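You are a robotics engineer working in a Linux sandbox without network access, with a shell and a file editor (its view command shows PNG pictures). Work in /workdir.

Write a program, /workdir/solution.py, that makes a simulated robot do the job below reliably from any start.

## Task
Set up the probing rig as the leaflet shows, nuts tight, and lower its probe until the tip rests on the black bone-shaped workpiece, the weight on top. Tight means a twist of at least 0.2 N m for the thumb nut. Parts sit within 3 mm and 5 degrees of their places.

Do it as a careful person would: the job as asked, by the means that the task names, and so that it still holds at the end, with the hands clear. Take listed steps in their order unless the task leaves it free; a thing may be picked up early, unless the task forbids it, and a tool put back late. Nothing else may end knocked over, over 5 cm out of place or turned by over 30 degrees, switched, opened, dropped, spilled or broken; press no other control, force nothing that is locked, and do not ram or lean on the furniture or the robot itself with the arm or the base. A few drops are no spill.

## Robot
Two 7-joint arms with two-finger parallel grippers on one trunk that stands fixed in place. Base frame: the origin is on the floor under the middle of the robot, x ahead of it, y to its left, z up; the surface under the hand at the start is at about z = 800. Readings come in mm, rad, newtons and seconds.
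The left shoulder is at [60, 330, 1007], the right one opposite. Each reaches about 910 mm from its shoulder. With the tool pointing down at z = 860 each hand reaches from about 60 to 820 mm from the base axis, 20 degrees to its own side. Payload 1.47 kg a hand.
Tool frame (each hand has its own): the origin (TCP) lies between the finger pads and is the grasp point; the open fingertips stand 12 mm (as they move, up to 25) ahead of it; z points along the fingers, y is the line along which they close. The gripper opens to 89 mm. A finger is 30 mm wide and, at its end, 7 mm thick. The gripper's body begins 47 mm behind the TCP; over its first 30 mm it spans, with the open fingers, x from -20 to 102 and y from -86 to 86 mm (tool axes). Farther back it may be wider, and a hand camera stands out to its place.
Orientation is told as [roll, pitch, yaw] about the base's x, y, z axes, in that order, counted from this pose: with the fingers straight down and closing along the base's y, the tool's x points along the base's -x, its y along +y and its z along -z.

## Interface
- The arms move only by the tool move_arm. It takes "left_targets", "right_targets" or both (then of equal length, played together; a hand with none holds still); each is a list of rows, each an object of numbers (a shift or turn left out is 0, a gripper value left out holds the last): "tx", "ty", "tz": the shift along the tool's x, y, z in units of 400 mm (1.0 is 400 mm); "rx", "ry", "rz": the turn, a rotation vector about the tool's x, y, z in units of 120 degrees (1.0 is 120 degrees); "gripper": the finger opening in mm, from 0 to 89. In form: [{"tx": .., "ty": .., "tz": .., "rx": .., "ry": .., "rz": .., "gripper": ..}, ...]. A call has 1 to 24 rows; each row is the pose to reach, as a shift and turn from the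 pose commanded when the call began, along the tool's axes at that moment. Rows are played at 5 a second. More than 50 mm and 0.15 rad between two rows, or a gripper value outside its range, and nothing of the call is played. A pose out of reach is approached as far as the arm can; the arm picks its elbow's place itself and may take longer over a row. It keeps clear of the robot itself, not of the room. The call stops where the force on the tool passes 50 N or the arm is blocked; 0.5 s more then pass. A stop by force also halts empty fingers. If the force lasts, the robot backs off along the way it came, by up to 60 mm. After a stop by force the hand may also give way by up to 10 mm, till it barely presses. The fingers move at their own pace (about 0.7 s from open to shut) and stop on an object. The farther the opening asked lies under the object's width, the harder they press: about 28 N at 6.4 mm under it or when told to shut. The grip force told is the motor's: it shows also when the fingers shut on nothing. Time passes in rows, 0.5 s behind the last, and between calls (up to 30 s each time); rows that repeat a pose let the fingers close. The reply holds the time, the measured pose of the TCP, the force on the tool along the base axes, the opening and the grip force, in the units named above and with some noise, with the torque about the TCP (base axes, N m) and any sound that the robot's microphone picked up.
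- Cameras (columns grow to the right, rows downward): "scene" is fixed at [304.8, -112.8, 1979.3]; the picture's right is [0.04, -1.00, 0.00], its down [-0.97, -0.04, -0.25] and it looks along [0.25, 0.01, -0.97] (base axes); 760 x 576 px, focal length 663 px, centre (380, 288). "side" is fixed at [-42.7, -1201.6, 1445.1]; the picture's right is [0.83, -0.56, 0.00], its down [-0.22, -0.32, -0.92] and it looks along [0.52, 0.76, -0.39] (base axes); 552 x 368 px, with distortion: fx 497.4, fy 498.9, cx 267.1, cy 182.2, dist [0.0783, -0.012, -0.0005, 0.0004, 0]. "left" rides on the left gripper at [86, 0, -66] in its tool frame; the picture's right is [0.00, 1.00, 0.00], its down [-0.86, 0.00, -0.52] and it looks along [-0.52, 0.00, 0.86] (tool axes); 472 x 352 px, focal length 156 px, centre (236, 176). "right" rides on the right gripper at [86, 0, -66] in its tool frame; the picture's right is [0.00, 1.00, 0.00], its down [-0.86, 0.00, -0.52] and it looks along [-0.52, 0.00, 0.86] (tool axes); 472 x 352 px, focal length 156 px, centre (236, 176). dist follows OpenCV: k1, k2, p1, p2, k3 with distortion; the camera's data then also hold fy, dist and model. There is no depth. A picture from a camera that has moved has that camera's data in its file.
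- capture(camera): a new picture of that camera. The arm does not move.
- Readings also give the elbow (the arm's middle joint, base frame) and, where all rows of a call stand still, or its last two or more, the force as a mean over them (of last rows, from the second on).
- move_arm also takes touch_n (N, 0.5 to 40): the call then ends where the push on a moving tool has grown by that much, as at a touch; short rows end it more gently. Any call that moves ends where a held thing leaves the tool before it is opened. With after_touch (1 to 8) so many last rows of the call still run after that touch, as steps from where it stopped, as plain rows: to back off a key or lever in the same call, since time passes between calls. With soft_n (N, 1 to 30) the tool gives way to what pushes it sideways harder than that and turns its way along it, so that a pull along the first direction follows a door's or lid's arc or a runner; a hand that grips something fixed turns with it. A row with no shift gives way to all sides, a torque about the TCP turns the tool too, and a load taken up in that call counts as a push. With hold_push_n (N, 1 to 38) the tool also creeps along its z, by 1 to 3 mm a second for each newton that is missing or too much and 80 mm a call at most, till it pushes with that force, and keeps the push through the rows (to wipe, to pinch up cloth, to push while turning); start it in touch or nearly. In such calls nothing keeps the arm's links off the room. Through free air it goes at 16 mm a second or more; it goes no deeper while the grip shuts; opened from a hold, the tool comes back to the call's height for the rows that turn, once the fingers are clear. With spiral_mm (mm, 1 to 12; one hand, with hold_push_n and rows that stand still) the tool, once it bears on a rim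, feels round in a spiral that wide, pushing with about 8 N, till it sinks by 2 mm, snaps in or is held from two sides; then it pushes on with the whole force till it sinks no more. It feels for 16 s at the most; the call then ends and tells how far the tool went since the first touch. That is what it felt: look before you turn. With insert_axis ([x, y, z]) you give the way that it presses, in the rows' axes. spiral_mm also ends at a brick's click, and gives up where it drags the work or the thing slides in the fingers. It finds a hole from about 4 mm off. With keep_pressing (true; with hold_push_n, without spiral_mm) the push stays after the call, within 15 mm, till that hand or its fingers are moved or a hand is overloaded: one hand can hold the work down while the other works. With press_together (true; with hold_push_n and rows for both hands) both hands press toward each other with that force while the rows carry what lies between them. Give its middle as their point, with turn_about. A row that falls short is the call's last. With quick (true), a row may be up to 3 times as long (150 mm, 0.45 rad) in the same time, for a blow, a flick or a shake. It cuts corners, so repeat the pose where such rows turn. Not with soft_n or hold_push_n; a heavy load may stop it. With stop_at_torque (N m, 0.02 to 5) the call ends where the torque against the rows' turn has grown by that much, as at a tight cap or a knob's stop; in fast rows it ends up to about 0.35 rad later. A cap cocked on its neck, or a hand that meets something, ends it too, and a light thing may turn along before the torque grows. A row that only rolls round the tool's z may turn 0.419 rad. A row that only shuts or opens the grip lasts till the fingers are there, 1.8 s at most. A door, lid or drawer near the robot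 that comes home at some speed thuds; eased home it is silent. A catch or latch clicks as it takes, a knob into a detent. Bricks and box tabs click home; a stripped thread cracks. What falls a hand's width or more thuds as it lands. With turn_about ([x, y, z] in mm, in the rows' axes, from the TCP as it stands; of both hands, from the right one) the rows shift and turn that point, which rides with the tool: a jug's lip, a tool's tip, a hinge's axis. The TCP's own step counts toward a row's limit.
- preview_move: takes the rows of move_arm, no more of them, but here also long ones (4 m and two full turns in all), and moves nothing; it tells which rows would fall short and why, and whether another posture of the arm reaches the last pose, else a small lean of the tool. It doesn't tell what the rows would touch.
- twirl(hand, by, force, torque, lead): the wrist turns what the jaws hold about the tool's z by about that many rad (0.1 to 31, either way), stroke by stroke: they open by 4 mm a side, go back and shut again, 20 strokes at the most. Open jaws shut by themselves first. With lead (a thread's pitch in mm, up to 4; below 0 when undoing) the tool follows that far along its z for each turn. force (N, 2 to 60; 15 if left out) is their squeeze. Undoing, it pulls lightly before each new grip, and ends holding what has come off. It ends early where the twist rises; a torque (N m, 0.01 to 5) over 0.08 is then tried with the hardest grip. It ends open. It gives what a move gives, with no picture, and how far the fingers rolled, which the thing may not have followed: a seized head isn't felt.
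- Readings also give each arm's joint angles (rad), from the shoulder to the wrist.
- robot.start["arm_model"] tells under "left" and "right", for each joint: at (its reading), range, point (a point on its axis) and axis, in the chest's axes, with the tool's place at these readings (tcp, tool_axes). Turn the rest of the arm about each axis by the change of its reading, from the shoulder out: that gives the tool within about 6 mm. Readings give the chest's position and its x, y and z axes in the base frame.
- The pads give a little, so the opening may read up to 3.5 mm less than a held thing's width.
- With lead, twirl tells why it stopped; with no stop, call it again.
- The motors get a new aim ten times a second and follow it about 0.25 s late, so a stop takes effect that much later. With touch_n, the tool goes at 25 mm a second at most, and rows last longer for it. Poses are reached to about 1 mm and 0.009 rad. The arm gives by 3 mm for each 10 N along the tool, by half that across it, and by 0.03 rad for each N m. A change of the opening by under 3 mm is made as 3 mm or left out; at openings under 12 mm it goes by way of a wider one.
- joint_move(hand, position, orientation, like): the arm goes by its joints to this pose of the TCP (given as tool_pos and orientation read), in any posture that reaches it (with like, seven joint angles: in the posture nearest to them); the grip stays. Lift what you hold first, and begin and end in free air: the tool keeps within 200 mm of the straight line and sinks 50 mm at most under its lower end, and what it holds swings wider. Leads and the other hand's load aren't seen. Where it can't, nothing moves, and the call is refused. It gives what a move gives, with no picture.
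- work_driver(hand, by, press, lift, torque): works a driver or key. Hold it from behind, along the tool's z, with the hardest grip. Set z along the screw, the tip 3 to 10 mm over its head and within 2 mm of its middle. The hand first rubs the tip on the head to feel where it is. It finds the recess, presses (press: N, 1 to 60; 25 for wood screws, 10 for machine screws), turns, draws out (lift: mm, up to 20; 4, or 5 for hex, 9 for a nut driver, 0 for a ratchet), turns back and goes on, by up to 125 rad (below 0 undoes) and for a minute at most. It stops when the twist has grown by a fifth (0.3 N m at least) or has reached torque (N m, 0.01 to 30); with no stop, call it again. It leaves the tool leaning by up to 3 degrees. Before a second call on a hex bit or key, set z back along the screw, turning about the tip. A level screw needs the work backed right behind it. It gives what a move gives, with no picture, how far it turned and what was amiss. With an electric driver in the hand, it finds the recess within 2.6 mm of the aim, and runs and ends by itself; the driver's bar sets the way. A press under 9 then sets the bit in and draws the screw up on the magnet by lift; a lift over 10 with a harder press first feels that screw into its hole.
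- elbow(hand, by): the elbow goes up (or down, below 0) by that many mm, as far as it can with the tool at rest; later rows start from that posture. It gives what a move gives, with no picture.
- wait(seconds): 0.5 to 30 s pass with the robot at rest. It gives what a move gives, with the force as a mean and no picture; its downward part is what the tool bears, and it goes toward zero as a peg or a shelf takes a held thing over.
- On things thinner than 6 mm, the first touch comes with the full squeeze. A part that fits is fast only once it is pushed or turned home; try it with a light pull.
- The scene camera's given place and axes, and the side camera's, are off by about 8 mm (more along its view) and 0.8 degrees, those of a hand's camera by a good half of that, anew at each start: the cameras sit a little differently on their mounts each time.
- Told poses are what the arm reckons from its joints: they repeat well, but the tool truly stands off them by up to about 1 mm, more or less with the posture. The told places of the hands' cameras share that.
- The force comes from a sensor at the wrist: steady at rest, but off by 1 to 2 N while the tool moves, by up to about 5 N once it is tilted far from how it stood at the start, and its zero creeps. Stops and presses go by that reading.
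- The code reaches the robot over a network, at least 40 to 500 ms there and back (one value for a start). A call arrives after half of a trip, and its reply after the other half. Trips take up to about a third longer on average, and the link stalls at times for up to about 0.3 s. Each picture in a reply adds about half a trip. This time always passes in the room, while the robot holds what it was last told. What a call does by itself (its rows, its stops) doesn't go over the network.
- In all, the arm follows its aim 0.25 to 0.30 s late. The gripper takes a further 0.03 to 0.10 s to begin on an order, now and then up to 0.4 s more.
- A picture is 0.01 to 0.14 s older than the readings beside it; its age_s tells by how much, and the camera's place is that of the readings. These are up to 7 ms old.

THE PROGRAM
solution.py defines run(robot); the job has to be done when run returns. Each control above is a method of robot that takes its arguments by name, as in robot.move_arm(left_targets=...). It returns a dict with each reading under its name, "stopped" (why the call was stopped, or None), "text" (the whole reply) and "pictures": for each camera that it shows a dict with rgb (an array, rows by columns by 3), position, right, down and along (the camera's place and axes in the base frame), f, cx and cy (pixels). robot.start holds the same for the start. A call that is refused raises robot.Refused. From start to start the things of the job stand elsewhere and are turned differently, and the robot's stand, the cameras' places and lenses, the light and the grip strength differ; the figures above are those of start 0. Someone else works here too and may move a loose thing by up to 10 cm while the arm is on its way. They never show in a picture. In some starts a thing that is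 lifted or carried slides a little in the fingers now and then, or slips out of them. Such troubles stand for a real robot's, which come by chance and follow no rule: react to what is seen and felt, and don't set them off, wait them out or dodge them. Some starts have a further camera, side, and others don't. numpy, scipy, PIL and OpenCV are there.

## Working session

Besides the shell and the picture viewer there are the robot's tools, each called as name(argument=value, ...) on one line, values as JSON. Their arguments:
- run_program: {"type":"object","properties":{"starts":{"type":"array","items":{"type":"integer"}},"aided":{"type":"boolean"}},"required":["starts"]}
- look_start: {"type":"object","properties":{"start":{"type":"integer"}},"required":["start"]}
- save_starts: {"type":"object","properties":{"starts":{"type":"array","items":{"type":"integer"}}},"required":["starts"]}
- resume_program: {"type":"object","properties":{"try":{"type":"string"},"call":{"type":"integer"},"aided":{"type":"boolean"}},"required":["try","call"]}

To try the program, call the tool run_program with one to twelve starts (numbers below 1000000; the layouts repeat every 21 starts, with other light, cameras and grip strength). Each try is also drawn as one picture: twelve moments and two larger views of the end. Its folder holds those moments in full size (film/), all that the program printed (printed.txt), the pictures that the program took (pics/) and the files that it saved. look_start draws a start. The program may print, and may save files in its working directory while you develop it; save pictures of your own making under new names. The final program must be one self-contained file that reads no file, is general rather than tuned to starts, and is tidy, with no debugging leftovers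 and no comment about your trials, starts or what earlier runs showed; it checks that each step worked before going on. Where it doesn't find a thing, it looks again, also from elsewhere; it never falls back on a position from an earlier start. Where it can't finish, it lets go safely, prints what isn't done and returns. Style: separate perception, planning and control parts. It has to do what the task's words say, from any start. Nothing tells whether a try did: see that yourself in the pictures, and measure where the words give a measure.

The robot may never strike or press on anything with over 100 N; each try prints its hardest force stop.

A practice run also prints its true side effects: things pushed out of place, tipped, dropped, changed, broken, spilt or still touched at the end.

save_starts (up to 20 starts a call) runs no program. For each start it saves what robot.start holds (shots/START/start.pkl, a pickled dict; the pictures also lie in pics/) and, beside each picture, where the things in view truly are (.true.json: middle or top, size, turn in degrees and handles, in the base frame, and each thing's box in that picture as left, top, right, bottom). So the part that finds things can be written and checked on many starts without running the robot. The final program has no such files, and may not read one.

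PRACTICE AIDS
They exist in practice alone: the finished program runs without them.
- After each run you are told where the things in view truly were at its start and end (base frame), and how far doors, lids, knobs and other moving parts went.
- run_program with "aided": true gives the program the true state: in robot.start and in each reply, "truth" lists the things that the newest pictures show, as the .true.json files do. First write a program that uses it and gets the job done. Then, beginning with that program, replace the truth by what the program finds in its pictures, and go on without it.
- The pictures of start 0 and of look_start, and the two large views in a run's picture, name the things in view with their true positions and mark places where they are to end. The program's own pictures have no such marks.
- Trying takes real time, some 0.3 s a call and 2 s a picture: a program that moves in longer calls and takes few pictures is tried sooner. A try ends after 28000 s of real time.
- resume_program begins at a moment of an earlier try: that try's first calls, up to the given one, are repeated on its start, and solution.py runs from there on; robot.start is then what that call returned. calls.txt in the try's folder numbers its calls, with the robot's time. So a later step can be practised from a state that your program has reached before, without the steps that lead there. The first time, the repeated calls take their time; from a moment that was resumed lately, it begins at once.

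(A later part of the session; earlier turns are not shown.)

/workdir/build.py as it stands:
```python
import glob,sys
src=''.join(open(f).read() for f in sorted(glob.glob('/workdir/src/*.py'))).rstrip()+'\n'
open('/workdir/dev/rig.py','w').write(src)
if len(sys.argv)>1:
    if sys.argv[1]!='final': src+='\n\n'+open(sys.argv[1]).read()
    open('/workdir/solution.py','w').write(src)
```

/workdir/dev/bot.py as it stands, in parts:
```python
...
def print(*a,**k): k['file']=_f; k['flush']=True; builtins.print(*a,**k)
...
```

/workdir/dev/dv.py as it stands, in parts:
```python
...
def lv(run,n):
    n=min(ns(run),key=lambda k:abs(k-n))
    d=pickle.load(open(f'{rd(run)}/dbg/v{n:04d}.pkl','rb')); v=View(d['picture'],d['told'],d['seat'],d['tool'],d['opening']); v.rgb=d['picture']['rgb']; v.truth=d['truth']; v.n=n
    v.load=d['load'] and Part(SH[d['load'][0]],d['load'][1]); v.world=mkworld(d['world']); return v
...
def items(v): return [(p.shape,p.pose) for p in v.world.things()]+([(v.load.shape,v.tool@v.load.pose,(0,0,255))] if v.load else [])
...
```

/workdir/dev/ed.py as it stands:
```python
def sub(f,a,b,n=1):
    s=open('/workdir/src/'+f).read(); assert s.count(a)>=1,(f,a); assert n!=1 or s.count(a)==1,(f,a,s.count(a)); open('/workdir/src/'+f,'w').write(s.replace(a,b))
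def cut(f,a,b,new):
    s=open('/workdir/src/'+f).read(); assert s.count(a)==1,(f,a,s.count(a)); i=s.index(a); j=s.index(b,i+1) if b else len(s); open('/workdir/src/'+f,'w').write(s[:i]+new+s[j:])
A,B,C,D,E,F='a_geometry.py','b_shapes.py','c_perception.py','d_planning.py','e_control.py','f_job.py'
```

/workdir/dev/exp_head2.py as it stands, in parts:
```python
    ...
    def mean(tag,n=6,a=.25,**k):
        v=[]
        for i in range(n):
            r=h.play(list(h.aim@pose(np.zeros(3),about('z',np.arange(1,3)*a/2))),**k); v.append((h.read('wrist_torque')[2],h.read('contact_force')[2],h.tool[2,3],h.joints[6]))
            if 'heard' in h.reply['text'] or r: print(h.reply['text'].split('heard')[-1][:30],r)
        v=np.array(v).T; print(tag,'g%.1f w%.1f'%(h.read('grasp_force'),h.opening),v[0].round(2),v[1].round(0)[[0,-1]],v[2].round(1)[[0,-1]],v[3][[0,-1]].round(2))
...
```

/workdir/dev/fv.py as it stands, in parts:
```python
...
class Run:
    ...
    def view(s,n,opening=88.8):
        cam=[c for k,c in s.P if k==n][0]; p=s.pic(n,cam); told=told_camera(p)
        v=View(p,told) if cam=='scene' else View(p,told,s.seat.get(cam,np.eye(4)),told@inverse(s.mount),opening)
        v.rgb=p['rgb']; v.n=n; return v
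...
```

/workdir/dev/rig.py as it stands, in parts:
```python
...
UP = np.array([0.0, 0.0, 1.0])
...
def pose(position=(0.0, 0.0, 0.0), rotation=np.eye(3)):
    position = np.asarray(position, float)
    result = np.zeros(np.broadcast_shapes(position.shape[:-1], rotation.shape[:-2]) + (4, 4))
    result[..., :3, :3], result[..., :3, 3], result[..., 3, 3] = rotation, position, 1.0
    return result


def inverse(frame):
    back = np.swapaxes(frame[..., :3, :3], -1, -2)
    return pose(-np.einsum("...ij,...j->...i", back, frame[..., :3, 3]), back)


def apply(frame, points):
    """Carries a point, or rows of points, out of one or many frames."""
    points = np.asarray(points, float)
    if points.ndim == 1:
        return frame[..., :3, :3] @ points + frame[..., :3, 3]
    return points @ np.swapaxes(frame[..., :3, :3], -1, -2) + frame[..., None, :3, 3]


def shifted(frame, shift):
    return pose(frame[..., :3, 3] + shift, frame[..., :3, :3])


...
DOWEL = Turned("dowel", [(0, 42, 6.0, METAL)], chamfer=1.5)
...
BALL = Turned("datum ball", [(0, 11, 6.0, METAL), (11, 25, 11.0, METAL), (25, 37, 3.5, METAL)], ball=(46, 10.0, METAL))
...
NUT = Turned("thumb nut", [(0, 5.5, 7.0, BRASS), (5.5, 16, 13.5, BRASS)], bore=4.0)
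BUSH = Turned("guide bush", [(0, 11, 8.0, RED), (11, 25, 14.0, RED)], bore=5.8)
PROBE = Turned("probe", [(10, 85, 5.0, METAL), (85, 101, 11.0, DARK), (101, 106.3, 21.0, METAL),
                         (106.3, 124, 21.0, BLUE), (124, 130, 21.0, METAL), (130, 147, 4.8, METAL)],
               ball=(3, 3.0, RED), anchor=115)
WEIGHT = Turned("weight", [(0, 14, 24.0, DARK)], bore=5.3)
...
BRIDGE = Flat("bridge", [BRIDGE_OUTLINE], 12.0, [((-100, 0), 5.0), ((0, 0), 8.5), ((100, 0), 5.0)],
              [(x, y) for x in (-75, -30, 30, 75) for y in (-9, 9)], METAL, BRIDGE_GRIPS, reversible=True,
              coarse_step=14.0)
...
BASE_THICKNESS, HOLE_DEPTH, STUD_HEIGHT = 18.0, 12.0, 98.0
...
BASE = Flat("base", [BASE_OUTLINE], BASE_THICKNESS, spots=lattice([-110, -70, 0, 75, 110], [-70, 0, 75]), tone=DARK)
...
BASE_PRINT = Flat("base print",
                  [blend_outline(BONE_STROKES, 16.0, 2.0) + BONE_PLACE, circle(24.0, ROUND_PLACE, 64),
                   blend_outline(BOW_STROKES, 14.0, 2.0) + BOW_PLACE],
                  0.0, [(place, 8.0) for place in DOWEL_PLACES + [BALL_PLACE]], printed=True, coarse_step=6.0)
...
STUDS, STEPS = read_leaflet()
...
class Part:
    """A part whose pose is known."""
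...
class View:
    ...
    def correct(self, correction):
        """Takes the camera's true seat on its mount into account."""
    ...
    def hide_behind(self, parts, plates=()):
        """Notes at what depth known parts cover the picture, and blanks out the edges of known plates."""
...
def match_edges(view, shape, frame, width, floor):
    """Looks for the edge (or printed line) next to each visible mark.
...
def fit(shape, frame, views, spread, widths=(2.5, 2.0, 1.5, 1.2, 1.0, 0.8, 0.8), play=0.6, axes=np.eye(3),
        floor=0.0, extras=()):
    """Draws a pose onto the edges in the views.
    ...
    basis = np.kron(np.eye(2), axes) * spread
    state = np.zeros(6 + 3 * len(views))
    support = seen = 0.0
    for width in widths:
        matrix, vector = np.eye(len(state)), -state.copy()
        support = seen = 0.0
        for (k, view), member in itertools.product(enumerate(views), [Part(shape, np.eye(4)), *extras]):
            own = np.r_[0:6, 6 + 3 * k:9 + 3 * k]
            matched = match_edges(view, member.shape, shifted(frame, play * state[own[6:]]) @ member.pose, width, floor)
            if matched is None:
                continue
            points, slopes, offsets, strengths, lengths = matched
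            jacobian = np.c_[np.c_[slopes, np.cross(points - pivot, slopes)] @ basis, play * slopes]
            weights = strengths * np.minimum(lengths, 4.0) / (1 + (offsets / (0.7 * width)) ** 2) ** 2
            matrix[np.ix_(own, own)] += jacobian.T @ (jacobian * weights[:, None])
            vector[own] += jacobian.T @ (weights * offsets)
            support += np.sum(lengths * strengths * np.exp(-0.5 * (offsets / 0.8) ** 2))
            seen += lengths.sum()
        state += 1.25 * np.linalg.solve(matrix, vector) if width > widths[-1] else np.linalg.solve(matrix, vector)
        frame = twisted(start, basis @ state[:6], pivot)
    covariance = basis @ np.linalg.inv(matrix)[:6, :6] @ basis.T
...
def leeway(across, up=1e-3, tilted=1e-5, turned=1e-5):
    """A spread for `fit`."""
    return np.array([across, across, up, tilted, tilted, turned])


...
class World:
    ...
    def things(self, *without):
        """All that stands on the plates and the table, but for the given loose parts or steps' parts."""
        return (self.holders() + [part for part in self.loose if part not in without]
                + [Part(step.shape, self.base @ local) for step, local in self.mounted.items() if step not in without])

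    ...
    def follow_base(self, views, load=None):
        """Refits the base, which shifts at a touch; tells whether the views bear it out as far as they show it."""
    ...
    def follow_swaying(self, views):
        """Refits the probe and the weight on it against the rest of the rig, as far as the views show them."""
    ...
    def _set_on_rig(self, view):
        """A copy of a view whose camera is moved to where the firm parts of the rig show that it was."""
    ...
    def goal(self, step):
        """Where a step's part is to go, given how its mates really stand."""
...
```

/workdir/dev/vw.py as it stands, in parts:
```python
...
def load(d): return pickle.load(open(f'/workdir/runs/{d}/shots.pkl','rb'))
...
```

```bash
cd /workdir/dev && ls -la w*.py && cat w5.py w4.py | head -90; ls ../runs | tr '\n' ' '; du -sh ../runs; df -h /workdir | tail -1; cat ../runs/038_start184/pics/$(ls ../runs/038_start184/pics | grep json | tail -1)
```

```text
-rw-r--r-- 1 agent agent  261 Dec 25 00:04 w1.py
-rw-r--r-- 1 agent agent 1932 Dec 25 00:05 w2.py
-rw-r--r-- 1 agent agent 1959 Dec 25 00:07 w3.py
-rw-r--r-- 1 agent agent  916 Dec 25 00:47 w4.py
-rw-r--r-- 1 agent agent 1256 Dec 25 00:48 w5.py
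from dv import *
R=pickle.load(open('wrows.pkl','rb'))
g=lambda k:np.array([r[k] for r in R])
tw,ew,tilt,eb,ebr,tbr=g('tw'),g('ew'),g('tilt')*100,g('eb'),g('ebr'),g('tbr'); th=tilt/np.maximum(np.linalg.norm(tilt,axis=1,keepdims=True),0.8)
F=dict(ew=ew,tilt=tilt,th=th,eb=eb,ebr=ebr,tbr=tbr)
print('raw',(ew-tw).std(0),(ew-tw).mean(0))
for names in (['ew'],['tilt'],['ew','tilt'],['tilt','th'],['tilt','th','ebr'],['tilt','th','tbr'],['ew','tilt','th'],['ew','th','ebr','eb'],['ew','tilt','th','ebr','eb']):
    A=np.stack([F[n].ravel() for n in names],1); x=np.linalg.lstsq(A,tw.ravel(),rcond=None)[0]; p=(A@x).reshape(-1,2)
    dn=np.linalg.norm(p,axis=1)-np.linalg.norm(tw,axis=1)
    print(names,x.round(2),'sd',(p-tw).std().round(2),'norm err',dn.mean().round(2),dn.std().round(2),dn.min().round(2))
import re
for var in (0,1):
    v=[]
    for r in R:
        L=open(glob.glob(f"/workdir/runs/036_start{r['run']}/log.txt")[0]).read().split('\n')
        last=[l for l in L if 'NOTE var' in l and int(l[1:].split()[0])<r['n']]
        if last and int(last[-1].split()[-1])==var: v.append((np.linalg.norm(r['tw']),np.linalg.norm(r['ew']),np.linalg.norm(r['tilt'])*57.3))
    v=np.array(v); print(var,len(v),v.mean(0),np.median(v,0),(v[:,1]<2.0).mean())
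from dv import *
E=pickle.load(open('wev.pkl','rb'))
PR,WE,BU,BR=STEPS[15],STEPS[16],STEPS[14],STEPS[11]
rows=[]
for run,n,N,B,TT in E:
    V=[lv(run,m) for m in N]; w=V[-1].world
    for s in (PR,WE):
        if s not in w.mounted: w.mounted[s]=inverse(w.base)@w.goal(s)
    loc=lambda k:(apply(inverse(B),TT[k])-[0,40,0])[:2]
    w.follow_base(V); w.follow_swaying(V)
    est=lambda s,p:(apply(w.mounted[s],p)-[0,40,0])[:2]
    rows.append(dict(run=run[-3:],n=n,tw=loc('probe weight'),tp=loc('plunger probe'),tb=loc('guide bush'),tbr=loc('probe bridge'),ew=est(WE,WEIGHT.anchor),tip=est(PR,[0,0,3.]),at=est(PR,[0,0,65.]),eb=est(BU,[0,0,18.]),ebr=est(BR,[0,0,6.]),tilt=w.mounted[PR][:2,2]))
pickle.dump(rows,open('wrows.pkl','wb'))
for r in rows: print(r['run'],r['n'],*[f'{k} {r[k].round(1)}' for k in('tw','ew','tip','at','eb','ebr','tbr')],'tilt',np.degrees(r['tilt']).round(1),'err',(r['ew']-r['tw']).round(1))
003_start0 004_start0 005_start21 005_start24 005_start27 006_start21 007_start42 007_start49 008_start64 008_start66 008_start67 008_start68 008_start69 008_start71 008_start73 008_start77 008_start78 008_start79 008_start81 008_start83 009_start0 010_start0 010_start1 010_start3 010_start5 011_start1 012_start3 013_start3 014_start3 015_start3 016_start3 017_start3 018_start3 019_start0 019_start1 019_start2 019_start3 019_start4 019_start5 020_start0 020_start1 020_start2 020_start3 020_start4 020_start7 021_start10 021_start13 021_start5 021_start6 021_start7 021_start8 021_start9 022_start10 023_start7 024_start5 025_start13 026_start11 026_start12 026_start14 026_start15 026_start16 026_start17 026_start18 026_start7 027_start12 028_start1 028_start12 028_start16 028_start19 028_start20 028_start3 028_start4 028_start6 029_start104 029_start106 029_start108 029_start109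 029_start111 029_start117 029_start121 029_start125 030_start18 031_start18 032_start18 033_start18 034_start104 034_start106 034_start130 034_start131 034_start134 034_start135 034_start136 034_start139 034_start140 034_start142 035_start18 036_start147 036_start148 036_start149 036_start150 036_start153 036_start154 036_start158 036_start159 036_start162 036_start164 037_start168 037_start169 037_start170 037_start171 037_start172 037_start173 037_start174 037_start175 037_start176 037_start177 038_start178 038_start179 038_start180 038_start181 038_start182 038_start183 038_start184 038_start185 038_start186 038_start187 038_start188 14G	../runs
/dev/vda        252G   16G   67G  19% /
{"position": [583.4, -79.0, 1008.3], "right": [0.429, -0.9033, -0.0046], "down": [-0.717, -0.3375, -0.61], "along": [0.5493, 0.2651, -0.7924], "f": 156.2, "cx": 236.0, "cy": 176.0, "age_s": 0.027}
```

```bash
cd /workdir && cat src/e_control.py
```

```text
# ======================================================================================================================
# Control
# ======================================================================================================================

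ROLL_RANGE, NUT_OPENING = 2.6, 38.0
SIDEWAYS_GIVE = 0.15


class Hand:
    """One arm with its gripper and camera; `load` is the part that it holds, told in the tool's frame."""

    def __init__(self, robot, name):
        self.robot, self.name, self.reply = robot, name, robot.start
        self.arm = Arm(robot.start, name)
        self.aim = self.tool
        self.mount = inverse(self.tool) @ told_camera(robot.start["pictures"][name])
        self.seat = np.eye(4)
        self.load, self.load_width = None, 0.0

    def read(self, quantity):
        return np.array(self.reply[f"{self.name}_{quantity}"], float)

    @property
    def tool(self):
        return pose(self.read("tool_pos"), rotation_from_reading(self.read("orientation")))

    @property
    def joints(self):
        return self.read("joint angles")

    @property
    def rolled(self):
        """How far the wrist has turned the tool about its z from the middle of its range."""
        return self.arm.roll_sense * self.joints[6]

    @property
    def opening(self):
        return float(self.read("width"))

    @property
    def load_skin(self):
        return self.load.skin[::3] if self.load else ()

    def height_over(self, frame):
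        return self.tool[2, 3] - frame[2, 3]

    def call(self, control, aim, **arguments):
        """Makes a call, keeping track of the commanded pose and the load; tells why it stopped early, if it did."""
        self.reply = getattr(self.robot, control)(**arguments)
        stopped = self.reply["stopped"]
        distance, angle = gap(aim, self.tool)
        self.aim = self.tool if stopped or distance > 2.5 or angle > 0.025 else aim
        if self.load and (self.opening < self.load_width - 5.0 or "left the tool" in str(stopped)):
            load, self.load = self.load, None
            self.wait(1.5)
            if self.opening > 3.0:
                self.load, self.load_width = load, self.opening
            raise Setback(f"the {load.shape.name} slipped", apply(self.tool, load.centre))
        return stopped

    def play(self, poses, opening=None, **options):
        rows = []
        for step in inverse(self.aim) @ np.array(poses):
            values = np.r_[step[:3, 3] / 400.0, turn_vector(step[:3, :3]) / np.radians(120.0)]
            rows.append(dict(zip(("tx", "ty", "tz", "rx", "ry", "rz"), values.tolist())))
            if opening is not None:
                rows[-1]["gripper"] = float(np.clip(opening, 0.0, 89.0))
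        return self.call("move_arm", poses[-1], **{f"{self.name}_targets": rows}, **options)

    def wait(self, seconds=0.5):
        self.call("wait", self.aim, seconds=seconds)

    def grip(self, opening):
        self.play([self.aim] * 2, opening)

    def line(self, target, step=25.0, **options):
        """Moves straight to a pose, in rows of about `step` mm."""
        distance, angle = gap(self.aim, target)
        count = int(np.clip(np.ceil(max(distance / step, angle / 0.1)), 1, 24))
        return self.play(between(self.aim, target, np.arange(1, count + 1) / count), **options)

    def feel(self, target, force=4.0, step=2.0):
        """Moves straight to a pose until something resists; tells whether something did."""
        count = int(gap(self.aim, target)[0] // (24 * step)) + 1
        legs = between(self.aim, target, np.arange(1, count + 1) / count)
        return any(self.line(leg, step, touch_n=force) for leg in legs)

    def glide(self, target, force=8.0):
        """Moves straight to a pose through what should be free air."""
        if self.feel(target, force, 5.0):
            raise Setback("the hand met something on its way")

    def roll(self, angle, shift=np.zeros(3), step=0.3, **options):
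        """Turns about the tool's own axis, with a small shift on the way."""
        count = int(max(abs(angle) / step, np.linalg.norm(shift) / 2.0)) + 1
        shares = np.arange(1, count + 1) / count
        turned = self.aim @ pose(np.zeros(3), about("z", shares * angle))
        return self.play(shifted(turned, np.outer(shares, shift)), **options)

    def swing(self, joints, tool=None):
        """Goes by the joints to a posture, in legs so short that the arm seeks no way of its own."""
        tool = self.arm.forward(joints[None])[0][0] if tool is None else tool
        change = np.abs(joints - self.joints).max()
        if change < 2.0 and self.arm.bulge(self.joints, joints) < 70.0:
            try:
                if self.call("joint_move", tool, hand=self.name, position=tool[:3, 3].tolist(),
                             orientation=reading_from_rotation(tool[:3, :3]).tolist(), like=joints.tolist()):
                    raise Setback("the arm was stopped on its way", self.tool[:3, 3])
                return
            except self.robot.Refused:
                if change < 0.4:
                    raise
        self.swing((self.joints + joints) / 2)
        if np.abs(joints - self.joints).max() > 0.9 * change:
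            raise Setback("the arm did not take the posture that it was to")
        self.swing(joints, tool)

    def try_travel(self, terrain, tool, joints):
        """Goes through free air to a pose in the given posture; tells whether there was a way."""
        for roundabout in (False, True):
            route = plan_route(self.arm, terrain, self.joints, joints, self.opening, self.load_skin, roundabout)
            with contextlib.suppress(self.robot.Refused):
                for posture in route or ():
                    self.swing(posture, tool if posture is joints else None)
                return route is not None
        return False

    def travel(self, terrain, tool, joints):
        if not self.try_travel(terrain, tool, joints):
            raise Setback("there is no clear way for the arm")

    def hover(self, terrain, stance, height):
        """Travels to a place at least so far over a stance."""
        perch = plan_perch(self.arm, terrain, stance.tool, stance.joints, height, self.opening, self.load_skin)
        if perch is None:
            raise Setback("there is no room for the hand over the place")
        self.travel(terrain, *perch)

    def rise(self, terrain, height=0.0):
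        """Goes up by at least `height` and until the arm is free to travel, straight for as long as it can."""
        start = self.aim
        perch = plan_perch(self.arm, terrain, start, self.joints, height, self.opening, self.load_skin)
        wanting = 12.0 - travel_room(terrain, start, self.opening, self.load_skin)
        end = perch[0] if perch else raised(start, np.clip(wanting, height, 160.0))
        ladder = raised(start, np.linspace(0.0, end[2, 3] - start[2, 3], 9))
        reached = np.sum(np.cumprod(np.isfinite(self.arm.solve(ladder[1:], self.joints)[1])))
        for target in (ladder[reached], end):
            if gap(self.aim, target)[0] > 3.0:
                self.glide(target, 12.0)

    def park(self, terrain):
        if gap(self.tool, self.arm.rest)[0] > 20.0:
            self.travel(terrain, self.arm.rest, self.arm.solve(self.arm.rest[None])[0][0])

    def look(self):
        self.wait()
        picture = self.robot.capture(camera=self.name)["pictures"][self.name]
        return View(picture, self.tool @ self.mount, self.seat, self.tool, self.opening)

    def look_from(self, terrain, target, vantages):
        """Views of a point from each (turn from straight ahead, distance, lean) that the arm can get to."""
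        views = []
        for turned, distance, lean in vantages:
            facing = np.arctan2(*(target - self.arm.shoulder)[1::-1]) + turned
            vantage = plan_view(self.arm, terrain, target, facing, distance, lean, self.opening, self.load_skin)
            if vantage is not None and self.try_travel(terrain, *vantage):
                views.append(self.look())
        return views

    def lift_to_clear(self, tool, top):
        """How far over this pose the tool has to be for the fingers to pass over the height `top`."""
        return max(0.0, top + 6.0 - apply(tool, hand_skin(round(self.opening))[0])[:, 2].min())

    def take(self, load, width):
        """Shuts the fingers on a part that is this wide between them; tells whether they hold it."""
        self.grip(0.0)
        if width - 5.0 < self.opening < width + 3.0:
            self.load, self.load_width = load, self.opening
        return self.load is not None

    def loosen(self):
        """Opens fingers that are shut on anything but a load."""
        if not self.load and (self.read("grasp_force") > 4.0 or self.opening < 3.0):
            self.grip(self.opening + 2.5 + RELEASE_GAP)

    def let_go(self, room=RELEASE_GAP):
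        """Opens the fingers and takes them up past the part that they held."""
        top = apply(self.tool, self.load.skin)[:, 2].max()
        self.load = None
        self.grip(self.opening + 2.5 + room)
        self.glide(raised(self.aim, self.lift_to_clear(self.tool, top)))

    def set_down(self):
        """Lowers the load onto whatever is under it, and lets it go."""
        lowest = apply(self.tool, self.load.skin)[:, 2].min()
        self.feel(raised(self.aim, min(-3.0, TABLE_LEVEL - lowest - 10.0)), 2.5, 1.5)
        self.let_go()

    def slide_home(self, target, stroke):
        """Lowers the load until it bottoms, feeling round for the opening where it lands on a rim."""
        for _ in range(3):
            self.feel(raised(self.aim, target[2, 3] - 3.5 - self.aim[2, 3]))
            before = self.height_over(target)
            if before < 2.5:
                return
            self.play([self.aim] * 2, hold_push_n=10.0, spiral_mm=4.0, insert_axis=(target[:3, :3].T @ -UP).tolist())
            self.line(raised(self.aim, 4.0))
            self.aim = self.tool
            self.feel(raised(self.aim, -6.0))
            if before - self.height_over(target) < 1.5:
                break
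        if self.height_over(target) > min(stroke - 3.0, 10.0):
            raise Setback(f"the {self.load.shape.name} did not go home")

    def dab(self, target, stroke):
        """Lowers the load towards a pose; tells whether it went into its opening, and lifts it off the rim if not."""
        self.feel(raised(target, stroke + 4.0))
        if self.feel(raised(target, min(stroke - 6.0, 12.0)), 3.0) and self.height_over(target) > stroke - 10.0:
            self.line(raised(self.aim, 4.0))
            return False
        return True

    def dab_home(self, targets, stroke):
        """Lowers the load gently until it bottoms, at the first of the targets where it finds its opening."""
        target = next((target for target in targets if self.dab(target, stroke)), None)
        if target is None:
            raise Setback(f"the {self.load.shape.name} did not find its opening")
        for force in (1.5, 3.0, 5.0):
            if self.height_over(target) > 2.5:
                self.feel(raised(target, -9.0), force, 0.9)
        if self.height_over(target) > 12.5:
            raise Setback(f"the {self.load.shape.name} did not go home")

    def stir(self, correction):
        """Moves the part between the fingers by `correction` and leads it round that place in a shrinking spiral.

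        This works the foot of the rod that the part sits on to the middle of the rod's guide."""
        opening = self.opening
        self.grip(0.0)
        middle = raised(correction @ self.aim, 0.4)
        self.line(middle, 2.0)
        radii = np.interp(np.arange(96), [0, 12, 84, 95], [4.2, 3.2, 0.9, 0.0])
        spiral = at_height(np.tile(circle(1.0, count=12), (8, 1)) * radii[:, None], 0.0)
        for turns in np.split(spiral, 4):
            self.play(shifted(middle, turns))
        self.grip(opening)

    def true_up(self, lift, correction):
        """Lifts the part between the fingers a little, moves it by `correction` and sets it down again."""
        opening, start = self.opening, self.aim
        self.grip(0.0)
        self.feel(raised(start, lift), 8.0)
        self.line(raised(correction @ start, lift), 2.0)
        self.feel(raised(self.aim, -lift - 4.0), 1.0, 0.8)
        self.grip(self.opening + 4.0)
        self.grip(opening)

    def nudge(self, tool, shift):
        """Presses the shut fingertips on what they should meet at a pose, and draws it along as far as it comes easily.

        Tells whether they met anything."""
        if not self.feel(raised(tool, -9.0), 3.0, 1.5):
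            return False
        self.line(raised(self.aim, -2.5))
        if self.feel(shifted(self.aim, shift), 10.0, 3.0):
            self.line(shifted(self.aim, -2.0 * unit(shift)))
        return True

    def drag(self, pull):
        """Pulls something heavy along the table, as far as it comes without force, and eases off again."""
        start, way, length = self.tool[:3, 3], unit(pull), np.linalg.norm(pull)
        for _ in range(int(length / 6.0) + 6):
            left = length - (self.tool[:3, 3] - start) @ way
            if left < 1.5 or abs(self.read("contact_force") @ way) > 40.0:
                break
            self.line(shifted(self.aim, min(left, 6.0) * way), 2.0)
        self.line(shifted(self.aim, -22.0 * way), 6.0)
        self.aim = self.tool

    def screw(self, angle):
        """Turns a gripped nut along its thread; tells whether it came to a stop."""
        return self.roll(angle, -angle / (2 * np.pi) * THREAD_PITCH * UP, stop_at_torque=0.12)

    def run_down(self, seat, thread):
        """Turns the nut between the open fingers down to its seat, stroke by stroke, till the tool is at `seat`."""
        sink = ROLL_RANGE / np.pi * THREAD_PITCH
        for _ in range(int(thread / sink) + 3):
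            self.roll(-ROLL_RANGE - self.rolled, seat + sink * UP - self.aim[:3, 3], 0.38)
            self.grip(0.0)
            if abs(self.opening - 2 * NUT.radius) > 5.0:
                raise Setback("the fingers did not close on the nut")
            stopped = self.screw(2 * ROLL_RANGE)
            self.grip(NUT_OPENING)
            if stopped:
                return

    def wring(self, top):
        """Presses the shut fingertips on a nut's top and turns, which gives more twist than their grip on its rim does.

        `top` is the tool's place when they touch the seated nut. Gives the twist that the nut bore."""
        self.roll(-self.rolled, step=0.38)
        self.glide(pose(top + 10.0 * UP, self.aim[:3, :3]))
        self.wait()
        idle_force, idle_torque = self.read("contact_force"), self.read("wrist_torque")
        self.feel(raised(self.aim, -17.0))
        if not -5.0 < self.tool[2, 3] - top[2] < 3.0:
            raise Setback("the nut is not on its seat")
        self.play([self.aim] * 10, hold_push_n=38.0)
        twist = 0.0
        for _ in range(5):
            pushed = (self.read("contact_force") - idle_force) * [1.0, 1.0, 0.0]
            self.roll(0.12, SIDEWAYS_GIVE * pushed, 0.07, hold_push_n=38.0)
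            twist = max(twist, (idle_torque - self.read("wrist_torque")) @ self.tool[:3, 2])
        for _ in range(5):
            if self.tool[2, 3] < top[2] + 8.0:
                self.line(raised(self.aim, 15.0), 5.0)
        return twist
```

```bash
cd /workdir/dev && cat w2.py && python3 - <<'X'
from dv import *
R=pickle.load(open('wrows.pkl','rb')); E=pickle.load(open('wev.pkl','rb'))
print(len(E),E[0])
by={}
for r,e in zip(R,E):
    by.setdefault(r['run'],[]).append(e[3][:2,:2]@(r['ew']-r['tw']))
for k,v in by.items(): print(k,len(v),np.mean(v,0),np.std(v,0))
X
```

```text
from dv import *
import re
def true_base(T,guess):
    pts=[]
    for t in T:
        c=np.array(t['centre'][:2],float); loc=apply(inverse(guess),[*c,818])[:2]
        cand={'probing base':[(0,0)],'locating dowel':DOWEL_PLACES,'datum ball':[BALL_PLACE],'round workpiece':[ROUND_PLACE],'bridge column':STUD_PLACES}.get(t['name'])
        if cand:
            p=min(cand,key=lambda p:np.linalg.norm(loc-p))
            if np.linalg.norm(loc-p)<4: pts.append((p,c,1.5 if 'base' in t['name'] else 1 if 'dowel' in t['name'] or 'ball' in t['name'] else .6))
    f=lambda x:np.concatenate([(apply(pose([x[0],x[1],818],about('z',x[2])),[*p,0])[:2]-c)*w for p,c,w in pts])
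    x=least_squares(f,np.r_[guess[:2,3],heading(guess)]).x
    return pose([x[0],x[1],818],about('z',x[2]))
def events(pattern):
    for d in sorted(glob.glob(f'/workdir/runs/{pattern}*')):
        run=os.path.basename(d); L=open(d+'/log.txt').read().split('\n'); N=ns(run)
        for i,l in enumerate(L):
            if 'NOTE woff' in l:
                n=int(l[1:].split()[0]); k=N.index(n); V=[lv(run,m) for m in N[k-2:k+1]]
                T={}
                for v in [lv(run,N[k-3])]+V:
                    for t in v.truth: T[(t['name'],tuple(np.round(np.array(t['centre'])/20)))]=t
                T=list(T.values()); w=V[-1].world; B=true_base(T,w.base); TT={t['name']:np.array(t['centre'],float) for t in T}
                yield run,n,V,w,B,TT,l
if __name__=='__main__':
    E=[]
    for run,n,V,w,B,TT,l in events(sys.argv[1]):
        for v in V: v.picture=None
        nom=apply(B,[0,40,0.])
        print(run,n,'base err',(apply(w.base,[0,40,0.])-nom)[:2].round(1),*[f"{k.split()[-1]} {(TT[k]-nom)[:2].round(1)}" for k in('probe bridge','guide bush','plunger probe','probe weight')],f"|w| {apart(TT['probe weight'],nom):.1f}",l.split('woff')[1][:4])
        E.append((run,n,[v.n for v in V],B,TT))
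    pickle.dump(E,open('/workdir/dev/wev.pkl','wb'))
75 ('036_start147', 829, [820, 826, 829], array([[ -1.  ,  -0.03,   0.  , 553.24],
       [  0.03,  -1.  ,   0.  , -60.12],
       [  0.  ,   0.  ,   1.  , 818.  ],
       [  0.  ,   0.  ,   0.  ,   1.  ]]), {'probing base': array([553., -60., 858.]), 'locating dowel': array([587.,  -9., 827.]), 'bone-shaped workpiece': array([ 556., -101.,  831.]), 'bowed workpiece': array([617., -18., 831.]), 'round workpiece': array([523., -14., 831.]), 'datum ball': array([457., -12., 835.]), 'bridge column': array([452., -97., 854.]), 'probe bridge': array([ 552., -100.,  896.]), 'guide bush': array([552., -99., 904.]), 'plunger probe': array([553., -98., 917.]), 'probe weight': array([554., -96., 981.])})
147 8 [0.83 0.32] [0.38 0.16]
148 8 [ 0.62 -0.05] [0.47 0.3 ]
149 8 [0.8  0.14] [0.41 0.37]
150 7 [-0.39 -0.33] [0.51 0.23]
153 7 [ 1.05 -0.08] [0.51 0.44]
154 9 [ 0.39 -0.06] [0.38 0.32]
158 7 [-0.18 -0.62] [0.4  0.24]
159 7 [ 0.67 -0.49] [0.29 0.27]
162 7 [-0.26  0.17] [0.47 0.27]
164 7 [0.29 0.01] [0.34 0.31]
```

```bash
cd /workdir/dev && cat > w6.py <<'X'
from dv import *
E=pickle.load(open('wev.pkl','rb'))
PR,WE,BU,BR=STEPS[15],STEPS[16],STEPS[14],STEPS[11]
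gam=float(sys.argv[1]); by={}
for run,n,N,B,TT in E[::2]:
    V=[lv(run,m) for m in N]; w=V[-1].world
    for v in V: v.image=cv2.GaussianBlur(np.float32((np.float32(v.rgb)/120)**gam*120/gam**.5),(0,0),0.7)
    for s in (PR,WE):
        if s not in w.mounted: w.mounted[s]=inverse(w.base)@w.goal(s)
    w.follow_base(V); w.follow_swaying(V)
    e=apply(w.mounted[WE],WEIGHT.anchor)-apply(inverse(B),TT['probe weight'])
    by.setdefault(run[-3:],[]).append(B[:2,:2]@e[:2])
A=np.concatenate(list(by.values()))
print(gam,' '.join(f'{k}{np.mean(v,0).round(1)}' for k,v in by.items()),'mean',A.mean(0),'sd',A.std(0),'rms',np.sqrt((A**2).mean(0)))
X
(python3 w6.py 1 & python3 w6.py 2.2; wait); (python3 w6.py 1.6 & python3 w6.py 2.8; wait)
```

```text
1.0 147[0.6 0.3] 148[ 0.7 -0.2] 149[0.6 0.1] 150[-0.6 -0.4] 153[ 1.1 -0.2] 154[ 0.3 -0.2] 158[-0.3 -0.5] 159[ 0.7 -0.7] 162[-0.6  0. ] 164[ 0.4 -0. ] mean [ 0.3  -0.17] sd [0.65 0.37] rms [0.72 0.41]
2.2 147[ 0.5 -0.1] 148[ 0.6 -0.1] 149[ 0.3 -0.2] 150[-0.6 -0.4] 153[ 1.2 -0.2] 154[ 0.3 -0.1] 158[-0.2 -0.2] 159[ 0.6 -0.7] 162[-0.6 -0.1] 164[ 0.3 -0. ] mean [ 0.27 -0.22] sd [0.62 0.33] rms [0.67 0.39]
1.6 147[0.6 0. ] 148[ 0.6 -0.1] 149[ 0.4 -0.1] 150[-0.6 -0.4] 153[ 1.2 -0.2] 154[ 0.3 -0.1] 158[-0.2 -0.4] 159[ 0.6 -0.7] 162[-0.6 -0. ] 164[ 0.3 -0. ] mean [ 0.28 -0.2 ] sd [0.64 0.34] rms [0.7 0.4]
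2.8 147[ 0.4 -0.3] 148[ 0.6 -0.1] 149[ 0.3 -0.3] 150[-0.5 -0.4] 153[ 1.2 -0.2] 154[ 0.3 -0.1] 158[-0.2 -0.1] 159[ 0.6 -0.7] 162[-0.5 -0.2] 164[ 0.3 -0. ] mean [ 0.25 -0.23] sd [0.6  0.33] rms [0.65 0.4 ]
```

```bash
cd /workdir && cp -r src src_old_9 && PYTHONPATH=dev python3 - <<'X'
from ed import *
sub(C,'''            matched = match_edges(view, member.shape, shifted(frame, play * state[own[6:]]) @ member.pose, width, floor)
''','''            slack = view.camera[:3, :3] * play
            matched = match_edges(view, member.shape, shifted(frame, slack @ state[own[6:]]) @ member.pose, width, floor)
''')
sub(C,"@ basis, play * slopes]","@ basis, slopes @ slack]")
X
python3 build.py && cd dev && cat > w7.py <<'X'
from dv import *
E=pickle.load(open('wev.pkl','rb'))
PR,WE,BU,BR=STEPS[15],STEPS[16],STEPS[14],STEPS[11]
VAR={'0.2':0.2,'.2,1,2':[.2,1,2],'.1,2,5':[.1,2,5],'.2,.2,3':[.2,.2,3],'.2,2,.2':[.2,2,.2]}
by={k:{} for k in VAR}
for run,n,N,B,TT in E:
    V=[lv(run,m) for m in N]; w=V[-1].world
    for s in (PR,WE):
        if s not in w.mounted: w.mounted[s]=inverse(w.base)@w.goal(s)
    w.follow_base(V); w.follow_swaying(V)
    U=[w._set_on_rig(v) for v in V]
    for v in U: v.hide_behind(w.things(PR,WE))
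    on_top = Part(WEIGHT, pose(np.subtract(WE.place, PR.place)))
    for k,play in VAR.items():
        f=fit(PROBE,w.base@w.mounted[PR],U,leeway(1.5,.5,.02),play=np.array(play),floor=w.goal(PR)[2,3],extras=[on_top])
        e=apply(inverse(w.base)@f.pose@on_top.pose,WEIGHT.anchor)-apply(inverse(B),TT['probe weight'])
        by[k].setdefault(run[-3:],[]).append(B[:2,:2]@e[:2])
for name,b in by.items():
    A=np.concatenate(list(b.values()))
    print(name,' '.join(f'{k}{np.mean(v,0).round(1)}' for k,v in b.items()),'\n   mean',A.mean(0),'sd',A.std(0),'rms',np.sqrt((A**2).mean(0)))
X
time python3 w7.py
```

```text
0.2 147[0.8 0.3] 148[ 0.6 -0. ] 149[0.8 0.1] 150[-0.4 -0.3] 153[ 1.1 -0.1] 154[ 0.4 -0. ] 158[-0.2 -0.6] 159[ 0.7 -0.5] 162[-0.3  0.2] 164[0.3 0. ] 
   mean [ 0.4  -0.08] sd [0.63 0.41] rms [0.75 0.41]
.2,1,2 147[ 0.7 -0.4] 148[0.7 0.1] 149[0.8 0.1] 150[-0.4 -0.5] 153[ 1.3 -0.1] 154[ 0.3 -0.2] 158[-0.3 -0.3] 159[ 0.7 -0.4] 162[-0.3  0.5] 164[0.2 0.1] 
   mean [ 0.39 -0.11] sd [0.68 0.45] rms [0.78 0.46]
.1,2,5 147[ 0.7 -0.6] 148[0.8 0.1] 149[0.7 0.1] 150[-0.4 -0.5] 153[ 1.3 -0.1] 154[ 0.2 -0.3] 158[-0.3 -0.3] 159[ 0.7 -0.4] 162[-0.3  0.7] 164[0.2 0.1] 
   mean [ 0.38 -0.12] sd [0.68 0.48] rms [0.78 0.5 ]
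.2,.2,3 147[ 0.7 -0. ] 148[ 0.6 -0.1] 149[0.8 0.1] 150[-0.4 -0.4] 153[ 1.1 -0. ] 154[0.3 0.2] 158[-0.2 -0.4] 159[ 0.7 -0.4] 162[-0.3  0.1] 164[0.2 0.1] 
   mean [ 0.38 -0.07] sd [0.64 0.4 ] rms [0.74 0.4 ]
.2,2,.2 147[ 0.8 -0.6] 148[ 0.7 -0. ] 149[0.8 0. ] 150[-0.4 -0.5] 153[ 1.2 -0.1] 154[0.3 0. ] 158[-0.2 -0.3] 159[ 0.7 -0.6] 162[-0.3  0.2] 164[0.2 0. ] 
   mean [ 0.39 -0.18] sd [0.66 0.44] rms [0.77 0.48]
real	1m24.845s
user	1m25.337s
sys	0m0.236s
```

```bash
cd /workdir/dev && cat > w8.py <<'X'
from dv import *
E=pickle.load(open('wev.pkl','rb'))
PR,WE,BU,BR=STEPS[15],STEPS[16],STEPS[14],STEPS[11]
def onrig(w,view,shapes,rot,nominal=False):
    view=copy.copy(view); view.hide_behind(w.things())
    firm=[Part(s.shape,pose(s.place) if nominal else l) for s,l in w.mounted.items() if s.shape in shapes]
    f=fit(BASE_PRINT,w.base,[view],leeway(1.2,1.0,rot,rot),(2.0,1.5,1.2,1.0,.8,.8),0.0,extras=[Part(BASE,pose(-BASE_THICKNESS*UP)),*firm])
    view.correct(inverse(view.told)@w.base@inverse(f.pose)@view.camera); return view
VAR={'now':((BRIDGE,NUT,BUSH,BALL),.004),'nut ball':((NUT,BALL),.004),'nut ball nom':((NUT,BALL),.004,True),'all nom':((BRIDGE,NUT,BUSH,BALL),.004,True),'base':((),.002),'none':None,'now .001':((BRIDGE,NUT,BUSH,BALL),.001),'nut dowel':((NUT,BALL,DOWEL),.004,True)}
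by={k:{} for k in list(VAR)+['bush','bridge','basepose']}
for run,n,N,B,TT in E[::2]:
    V=[lv(run,m) for m in N]; w=V[-1].world
    for s in (PR,WE):
        if s not in w.mounted: w.mounted[s]=inverse(w.base)@w.goal(s)
    w.follow_base(V); w.follow_swaying(V)
    on_top = Part(WEIGHT, pose(np.subtract(WE.place, PR.place)))
    by['bush'].setdefault(run[-3:],[]).append(B[:2,:2]@(apply(w.mounted[BU],BUSH.anchor)-apply(inverse(B),TT['guide bush']))[:2])
    by['bridge'].setdefault(run[-3:],[]).append(B[:2,:2]@(apply(w.mounted[BR],BRIDGE.anchor)-apply(inverse(B),TT['probe bridge']))[:2])
    by['basepose'].setdefault(run[-3:],[]).append((apply(w.base,[0,40,0.])-apply(B,[0,40,0.]))[:2])
    for k,a in VAR.items():
        U=[onrig(w,v,*a) if a else v for v in V]
        for v in U: v.hide_behind(w.things(PR,WE))
        f=fit(PROBE,w.base@w.mounted[PR],U,leeway(1.5,.5,.02),play=.2,floor=w.goal(PR)[2,3],extras=[on_top])
        e=apply(inverse(w.base)@f.pose@on_top.pose,WEIGHT.anchor)-apply(inverse(B),TT['probe weight'])
        by[k].setdefault(run[-3:],[]).append(B[:2,:2]@e[:2])
for name,b in by.items():
    A=np.concatenate(list(b.values()))
    print(name,' '.join(f'{k}{np.mean(v,0).round(1)}' for k,v in b.items()),'\n   mean',A.mean(0),'sd',A.std(0),'rms',np.sqrt((A**2).mean(0)))
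X
time python3 w8.py
```

```text
now 147[0.6 0.3] 148[ 0.7 -0.1] 149[0.6 0.1] 150[-0.6 -0.4] 153[ 1.1 -0.2] 154[ 0.4 -0.1] 158[-0.3 -0.5] 159[ 0.7 -0.7] 162[-0.6  0. ] 164[ 0.4 -0. ] 
   mean [ 0.31 -0.16] sd [0.66 0.36] rms [0.73 0.4 ]
nut ball 147[ 1.  -0.2] 148[ 0.5 -0.1] 149[0.4 0. ] 150[-0.3  0. ] 153[ 0.6 -0.3] 154[ 0.7 -0.8] 158[ 0.1 -0.1] 159[ 1.1 -0.2] 162[-0.1 -0.2] 164[ 0. -0.] 
   mean [ 0.44 -0.19] sd [0.58 0.38] rms [0.72 0.42]
nut ball nom 147[ 1.  -0.2] 148[ 0.5 -0. ] 149[0.5 0.1] 150[-0.3 -0. ] 153[ 0.6 -0.3] 154[ 0.7 -0.8] 158[ 0.1 -0.1] 159[ 1.1 -0.1] 162[-0.1 -0.3] 164[0. 0.] 
   mean [ 0.45 -0.19] sd [0.58 0.38] rms [0.74 0.43]
all nom 147[ 0.7 -0.5] 148[-0.  -0.1] 149[0.7 0.1] 150[-0.1 -1. ] 153[ 1.  -0.2] 154[ 0.7 -1. ] 158[ 0.1 -0.6] 159[ 0.8 -0.7] 162[-0.  -0.5] 164[ 0.1 -0.1] 
   mean [ 0.39 -0.47] sd [0.53 0.47] rms [0.66 0.66]
base 147[ 1.5 -1.1] 148[0.5 0.1] 149[-0.1  0.4] 150[0.1 0.1] 153[ 0.5 -0.3] 154[ 0.9 -0.8] 158[0.8 0.6] 159[ 1.  -0.7] 162[ 0.2 -0.6] 164[ 0.2 -0.2] 
   mean [ 0.57 -0.26] sd [0.61 0.63] rms [0.83 0.68]
none 147[ 1.2 -0.9] 148[0.4 0.3] 149[-0.2  0.4] 150[0.2 0.2] 153[ 0.4 -0.5] 154[ 1.  -0.9] 158[0.4 0.4] 159[ 0.9 -0.6] 162[-0.2 -0.4] 164[ 0.2 -0.2] 
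   mean [ 0.46 -0.25] sd [0.59 0.59] rms [0.75 0.64]
now .001 147[ 1.  -0.3] 148[ 0.5 -0.1] 149[-0.   0.2] 150[-0.2 -0.2] 153[ 0.6 -0.3] 154[ 0.7 -0.4] 158[ 0.2 -0.3] 159[ 0.8 -0.7] 162[-0.2 -0.2] 164[ 0.2 -0.1] 
   mean [ 0.39 -0.23] sd [0.54 0.36] rms [0.66 0.43]
nut dowel 147[ 1.1 -0.2] 148[ 0.7 -0. ] 149[0.6 0.1] 150[-0. -0.] 153[ 0.7 -0.3] 154[ 0.7 -0.8] 158[ 0.1 -0.1] 159[ 1.1 -0.2] 162[ 0.1 -0.2] 164[0.1 0. ] 
   mean [ 0.53 -0.18] sd [0.54 0.38] rms [0.75 0.42]
bush 147[ 0.2 -0.6] 148[-0.  -0.6] 149[ 0.6 -0.5] 150[-0.1  0.4] 153[1.  0.4] 154[-0.3  0.3] 158[-0.1 -0.2] 159[ 0.2 -0.7] 162[-0.4  1. ] 164[-0.6 -0.4] 
   mean [ 0.03 -0.1 ] sd [0.59 0.65] rms [0.59 0.65]
bridge 147[-0.5  0.6] 148[ 0.7 -0.1] 149[ 0.5 -0.2] 150[-0.3 -0.4] 153[ 0.6 -0.1] 154[-0.4 -0.3] 158[-0.1  0.4] 159[ 0.7 -0.4] 162[-0.4 -0.5] 164[0.2 0.4] 
   mean [ 0.09 -0.08] sd [0.47 0.35] rms [0.47 0.36]
basepose 147[-0.7  0.8] 148[-0.2 -0.3] 149[ 0.6 -1.8] 150[-0.6 -0.5] 153[0. 0.] 154[-0.4  0.5] 158[-0.8 -1.4] 159[-0.8  0.6] 162[-0.9  1.1] 164[-0.2 -0.6] 
   mean [-0.36 -0.14] sd [0.48 0.91] rms [0.6  0.92]
real	1m21.378s
user	1m21.907s
sys	0m0.253s
```

```bash
cd /workdir/dev && python3 - <<'X'
from dv import *
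R=pickle.load(open('wrows.pkl','rb')); E=pickle.load(open('wev.pkl','rb'))
by={}
for r,e in zip(R,E):
    Q=e[3][:2,:2]
    by.setdefault(r['run'],[]).append(f"{np.linalg.norm(r['tw']):.1f}/{np.linalg.norm(r['ew']):.1f}@{np.degrees(np.arctan2(*(Q@r['tw'])[::-1])):.0f}")
for k,v in by.items(): print(k,*v)
X
cd /workdir; for s in 178 179 180 181 182 183 184 185 186 187 188; do echo -n "$s: "; python3 - <<X
import re
L=[l.split() for l in open('/workdir/runs/038_start$s/calls.txt')]
# count stirs: four consecutive move_arm calls of about 5.4 s
t=[float(l[1]) for l in L]; n=0;k=0
while k<len(L)-5:
    if all(L[k+j][3]=='move_arm' and 5.2<t[k+j]-t[k+j-1]<6.6 for j in range(1,5)): n+=1;k+=4
    k+=1
print(n)
X
done
```

```text
147 4.6/5.0@63 3.1/2.5@161 3.6/3.4@123 3.6/2.8@-123 2.3/3.0@26 3.1/2.0@-161 3.6/3.0@-146 3.1/2.1@-161
148 4.2/4.5@77 1.9/1.6@-91 1.3/2.4@-44 3.2/3.2@109 2.0/2.3@178 2.2/3.0@-25 3.1/2.8@91 3.2/2.1@-163
149 3.5/4.2@21 3.3/1.9@-123 4.2/3.5@-155 1.8/2.2@-83 2.5/2.4@-135 1.8/2.2@-83 2.2/2.6@6 2.2/1.7@145
150 3.6/3.9@-63 5.1/5.2@147 2.3/2.7@-73 1.8/1.3@-7 2.2/2.1@-34 2.2/2.8@-94 2.6/1.3@44
153 2.6/3.1@49 2.1/3.1@-74 2.1/3.4@71 5.3/5.1@-145 2.5/1.4@-155 3.1/1.8@-138 2.3/2.1@124
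154 5.1/4.5@101 2.3/3.2@-28 4.2/4.3@135 2.9/3.2@-46 4.5/3.7@154 3.0/3.2@-179 3.0/2.7@-179 3.6/4.1@-34 2.2/2.5@155
158 3.2/3.6@-138 3.9/3.2@95 3.4/4.4@-114 3.9/3.6@81 2.5/2.2@49 2.1/2.6@-100 3.3/2.4@60
159 2.9/3.1@68 2.0/1.4@159 2.2/2.5@-145 2.8/2.1@165 2.8/1.9@165 2.2/3.0@-6 0.7/0.8@81
162 8.1/8.1@-62 2.2/1.8@-96 3.1/2.9@-136 2.1/1.5@-33 1.8/1.7@-5 1.8/1.2@-5 2.6/2.4@46
164 2.2/3.1@68 2.1/1.9@178 2.8/2.9@48 2.4/2.5@154 3.0/2.7@136 2.1/2.0@-66 2.1/2.4@-27
178: 15
179: 2
180: 3
181: 3
182: 6
183: 1
184: 9
185: 3
186: 12
187: 5
188: 4
```

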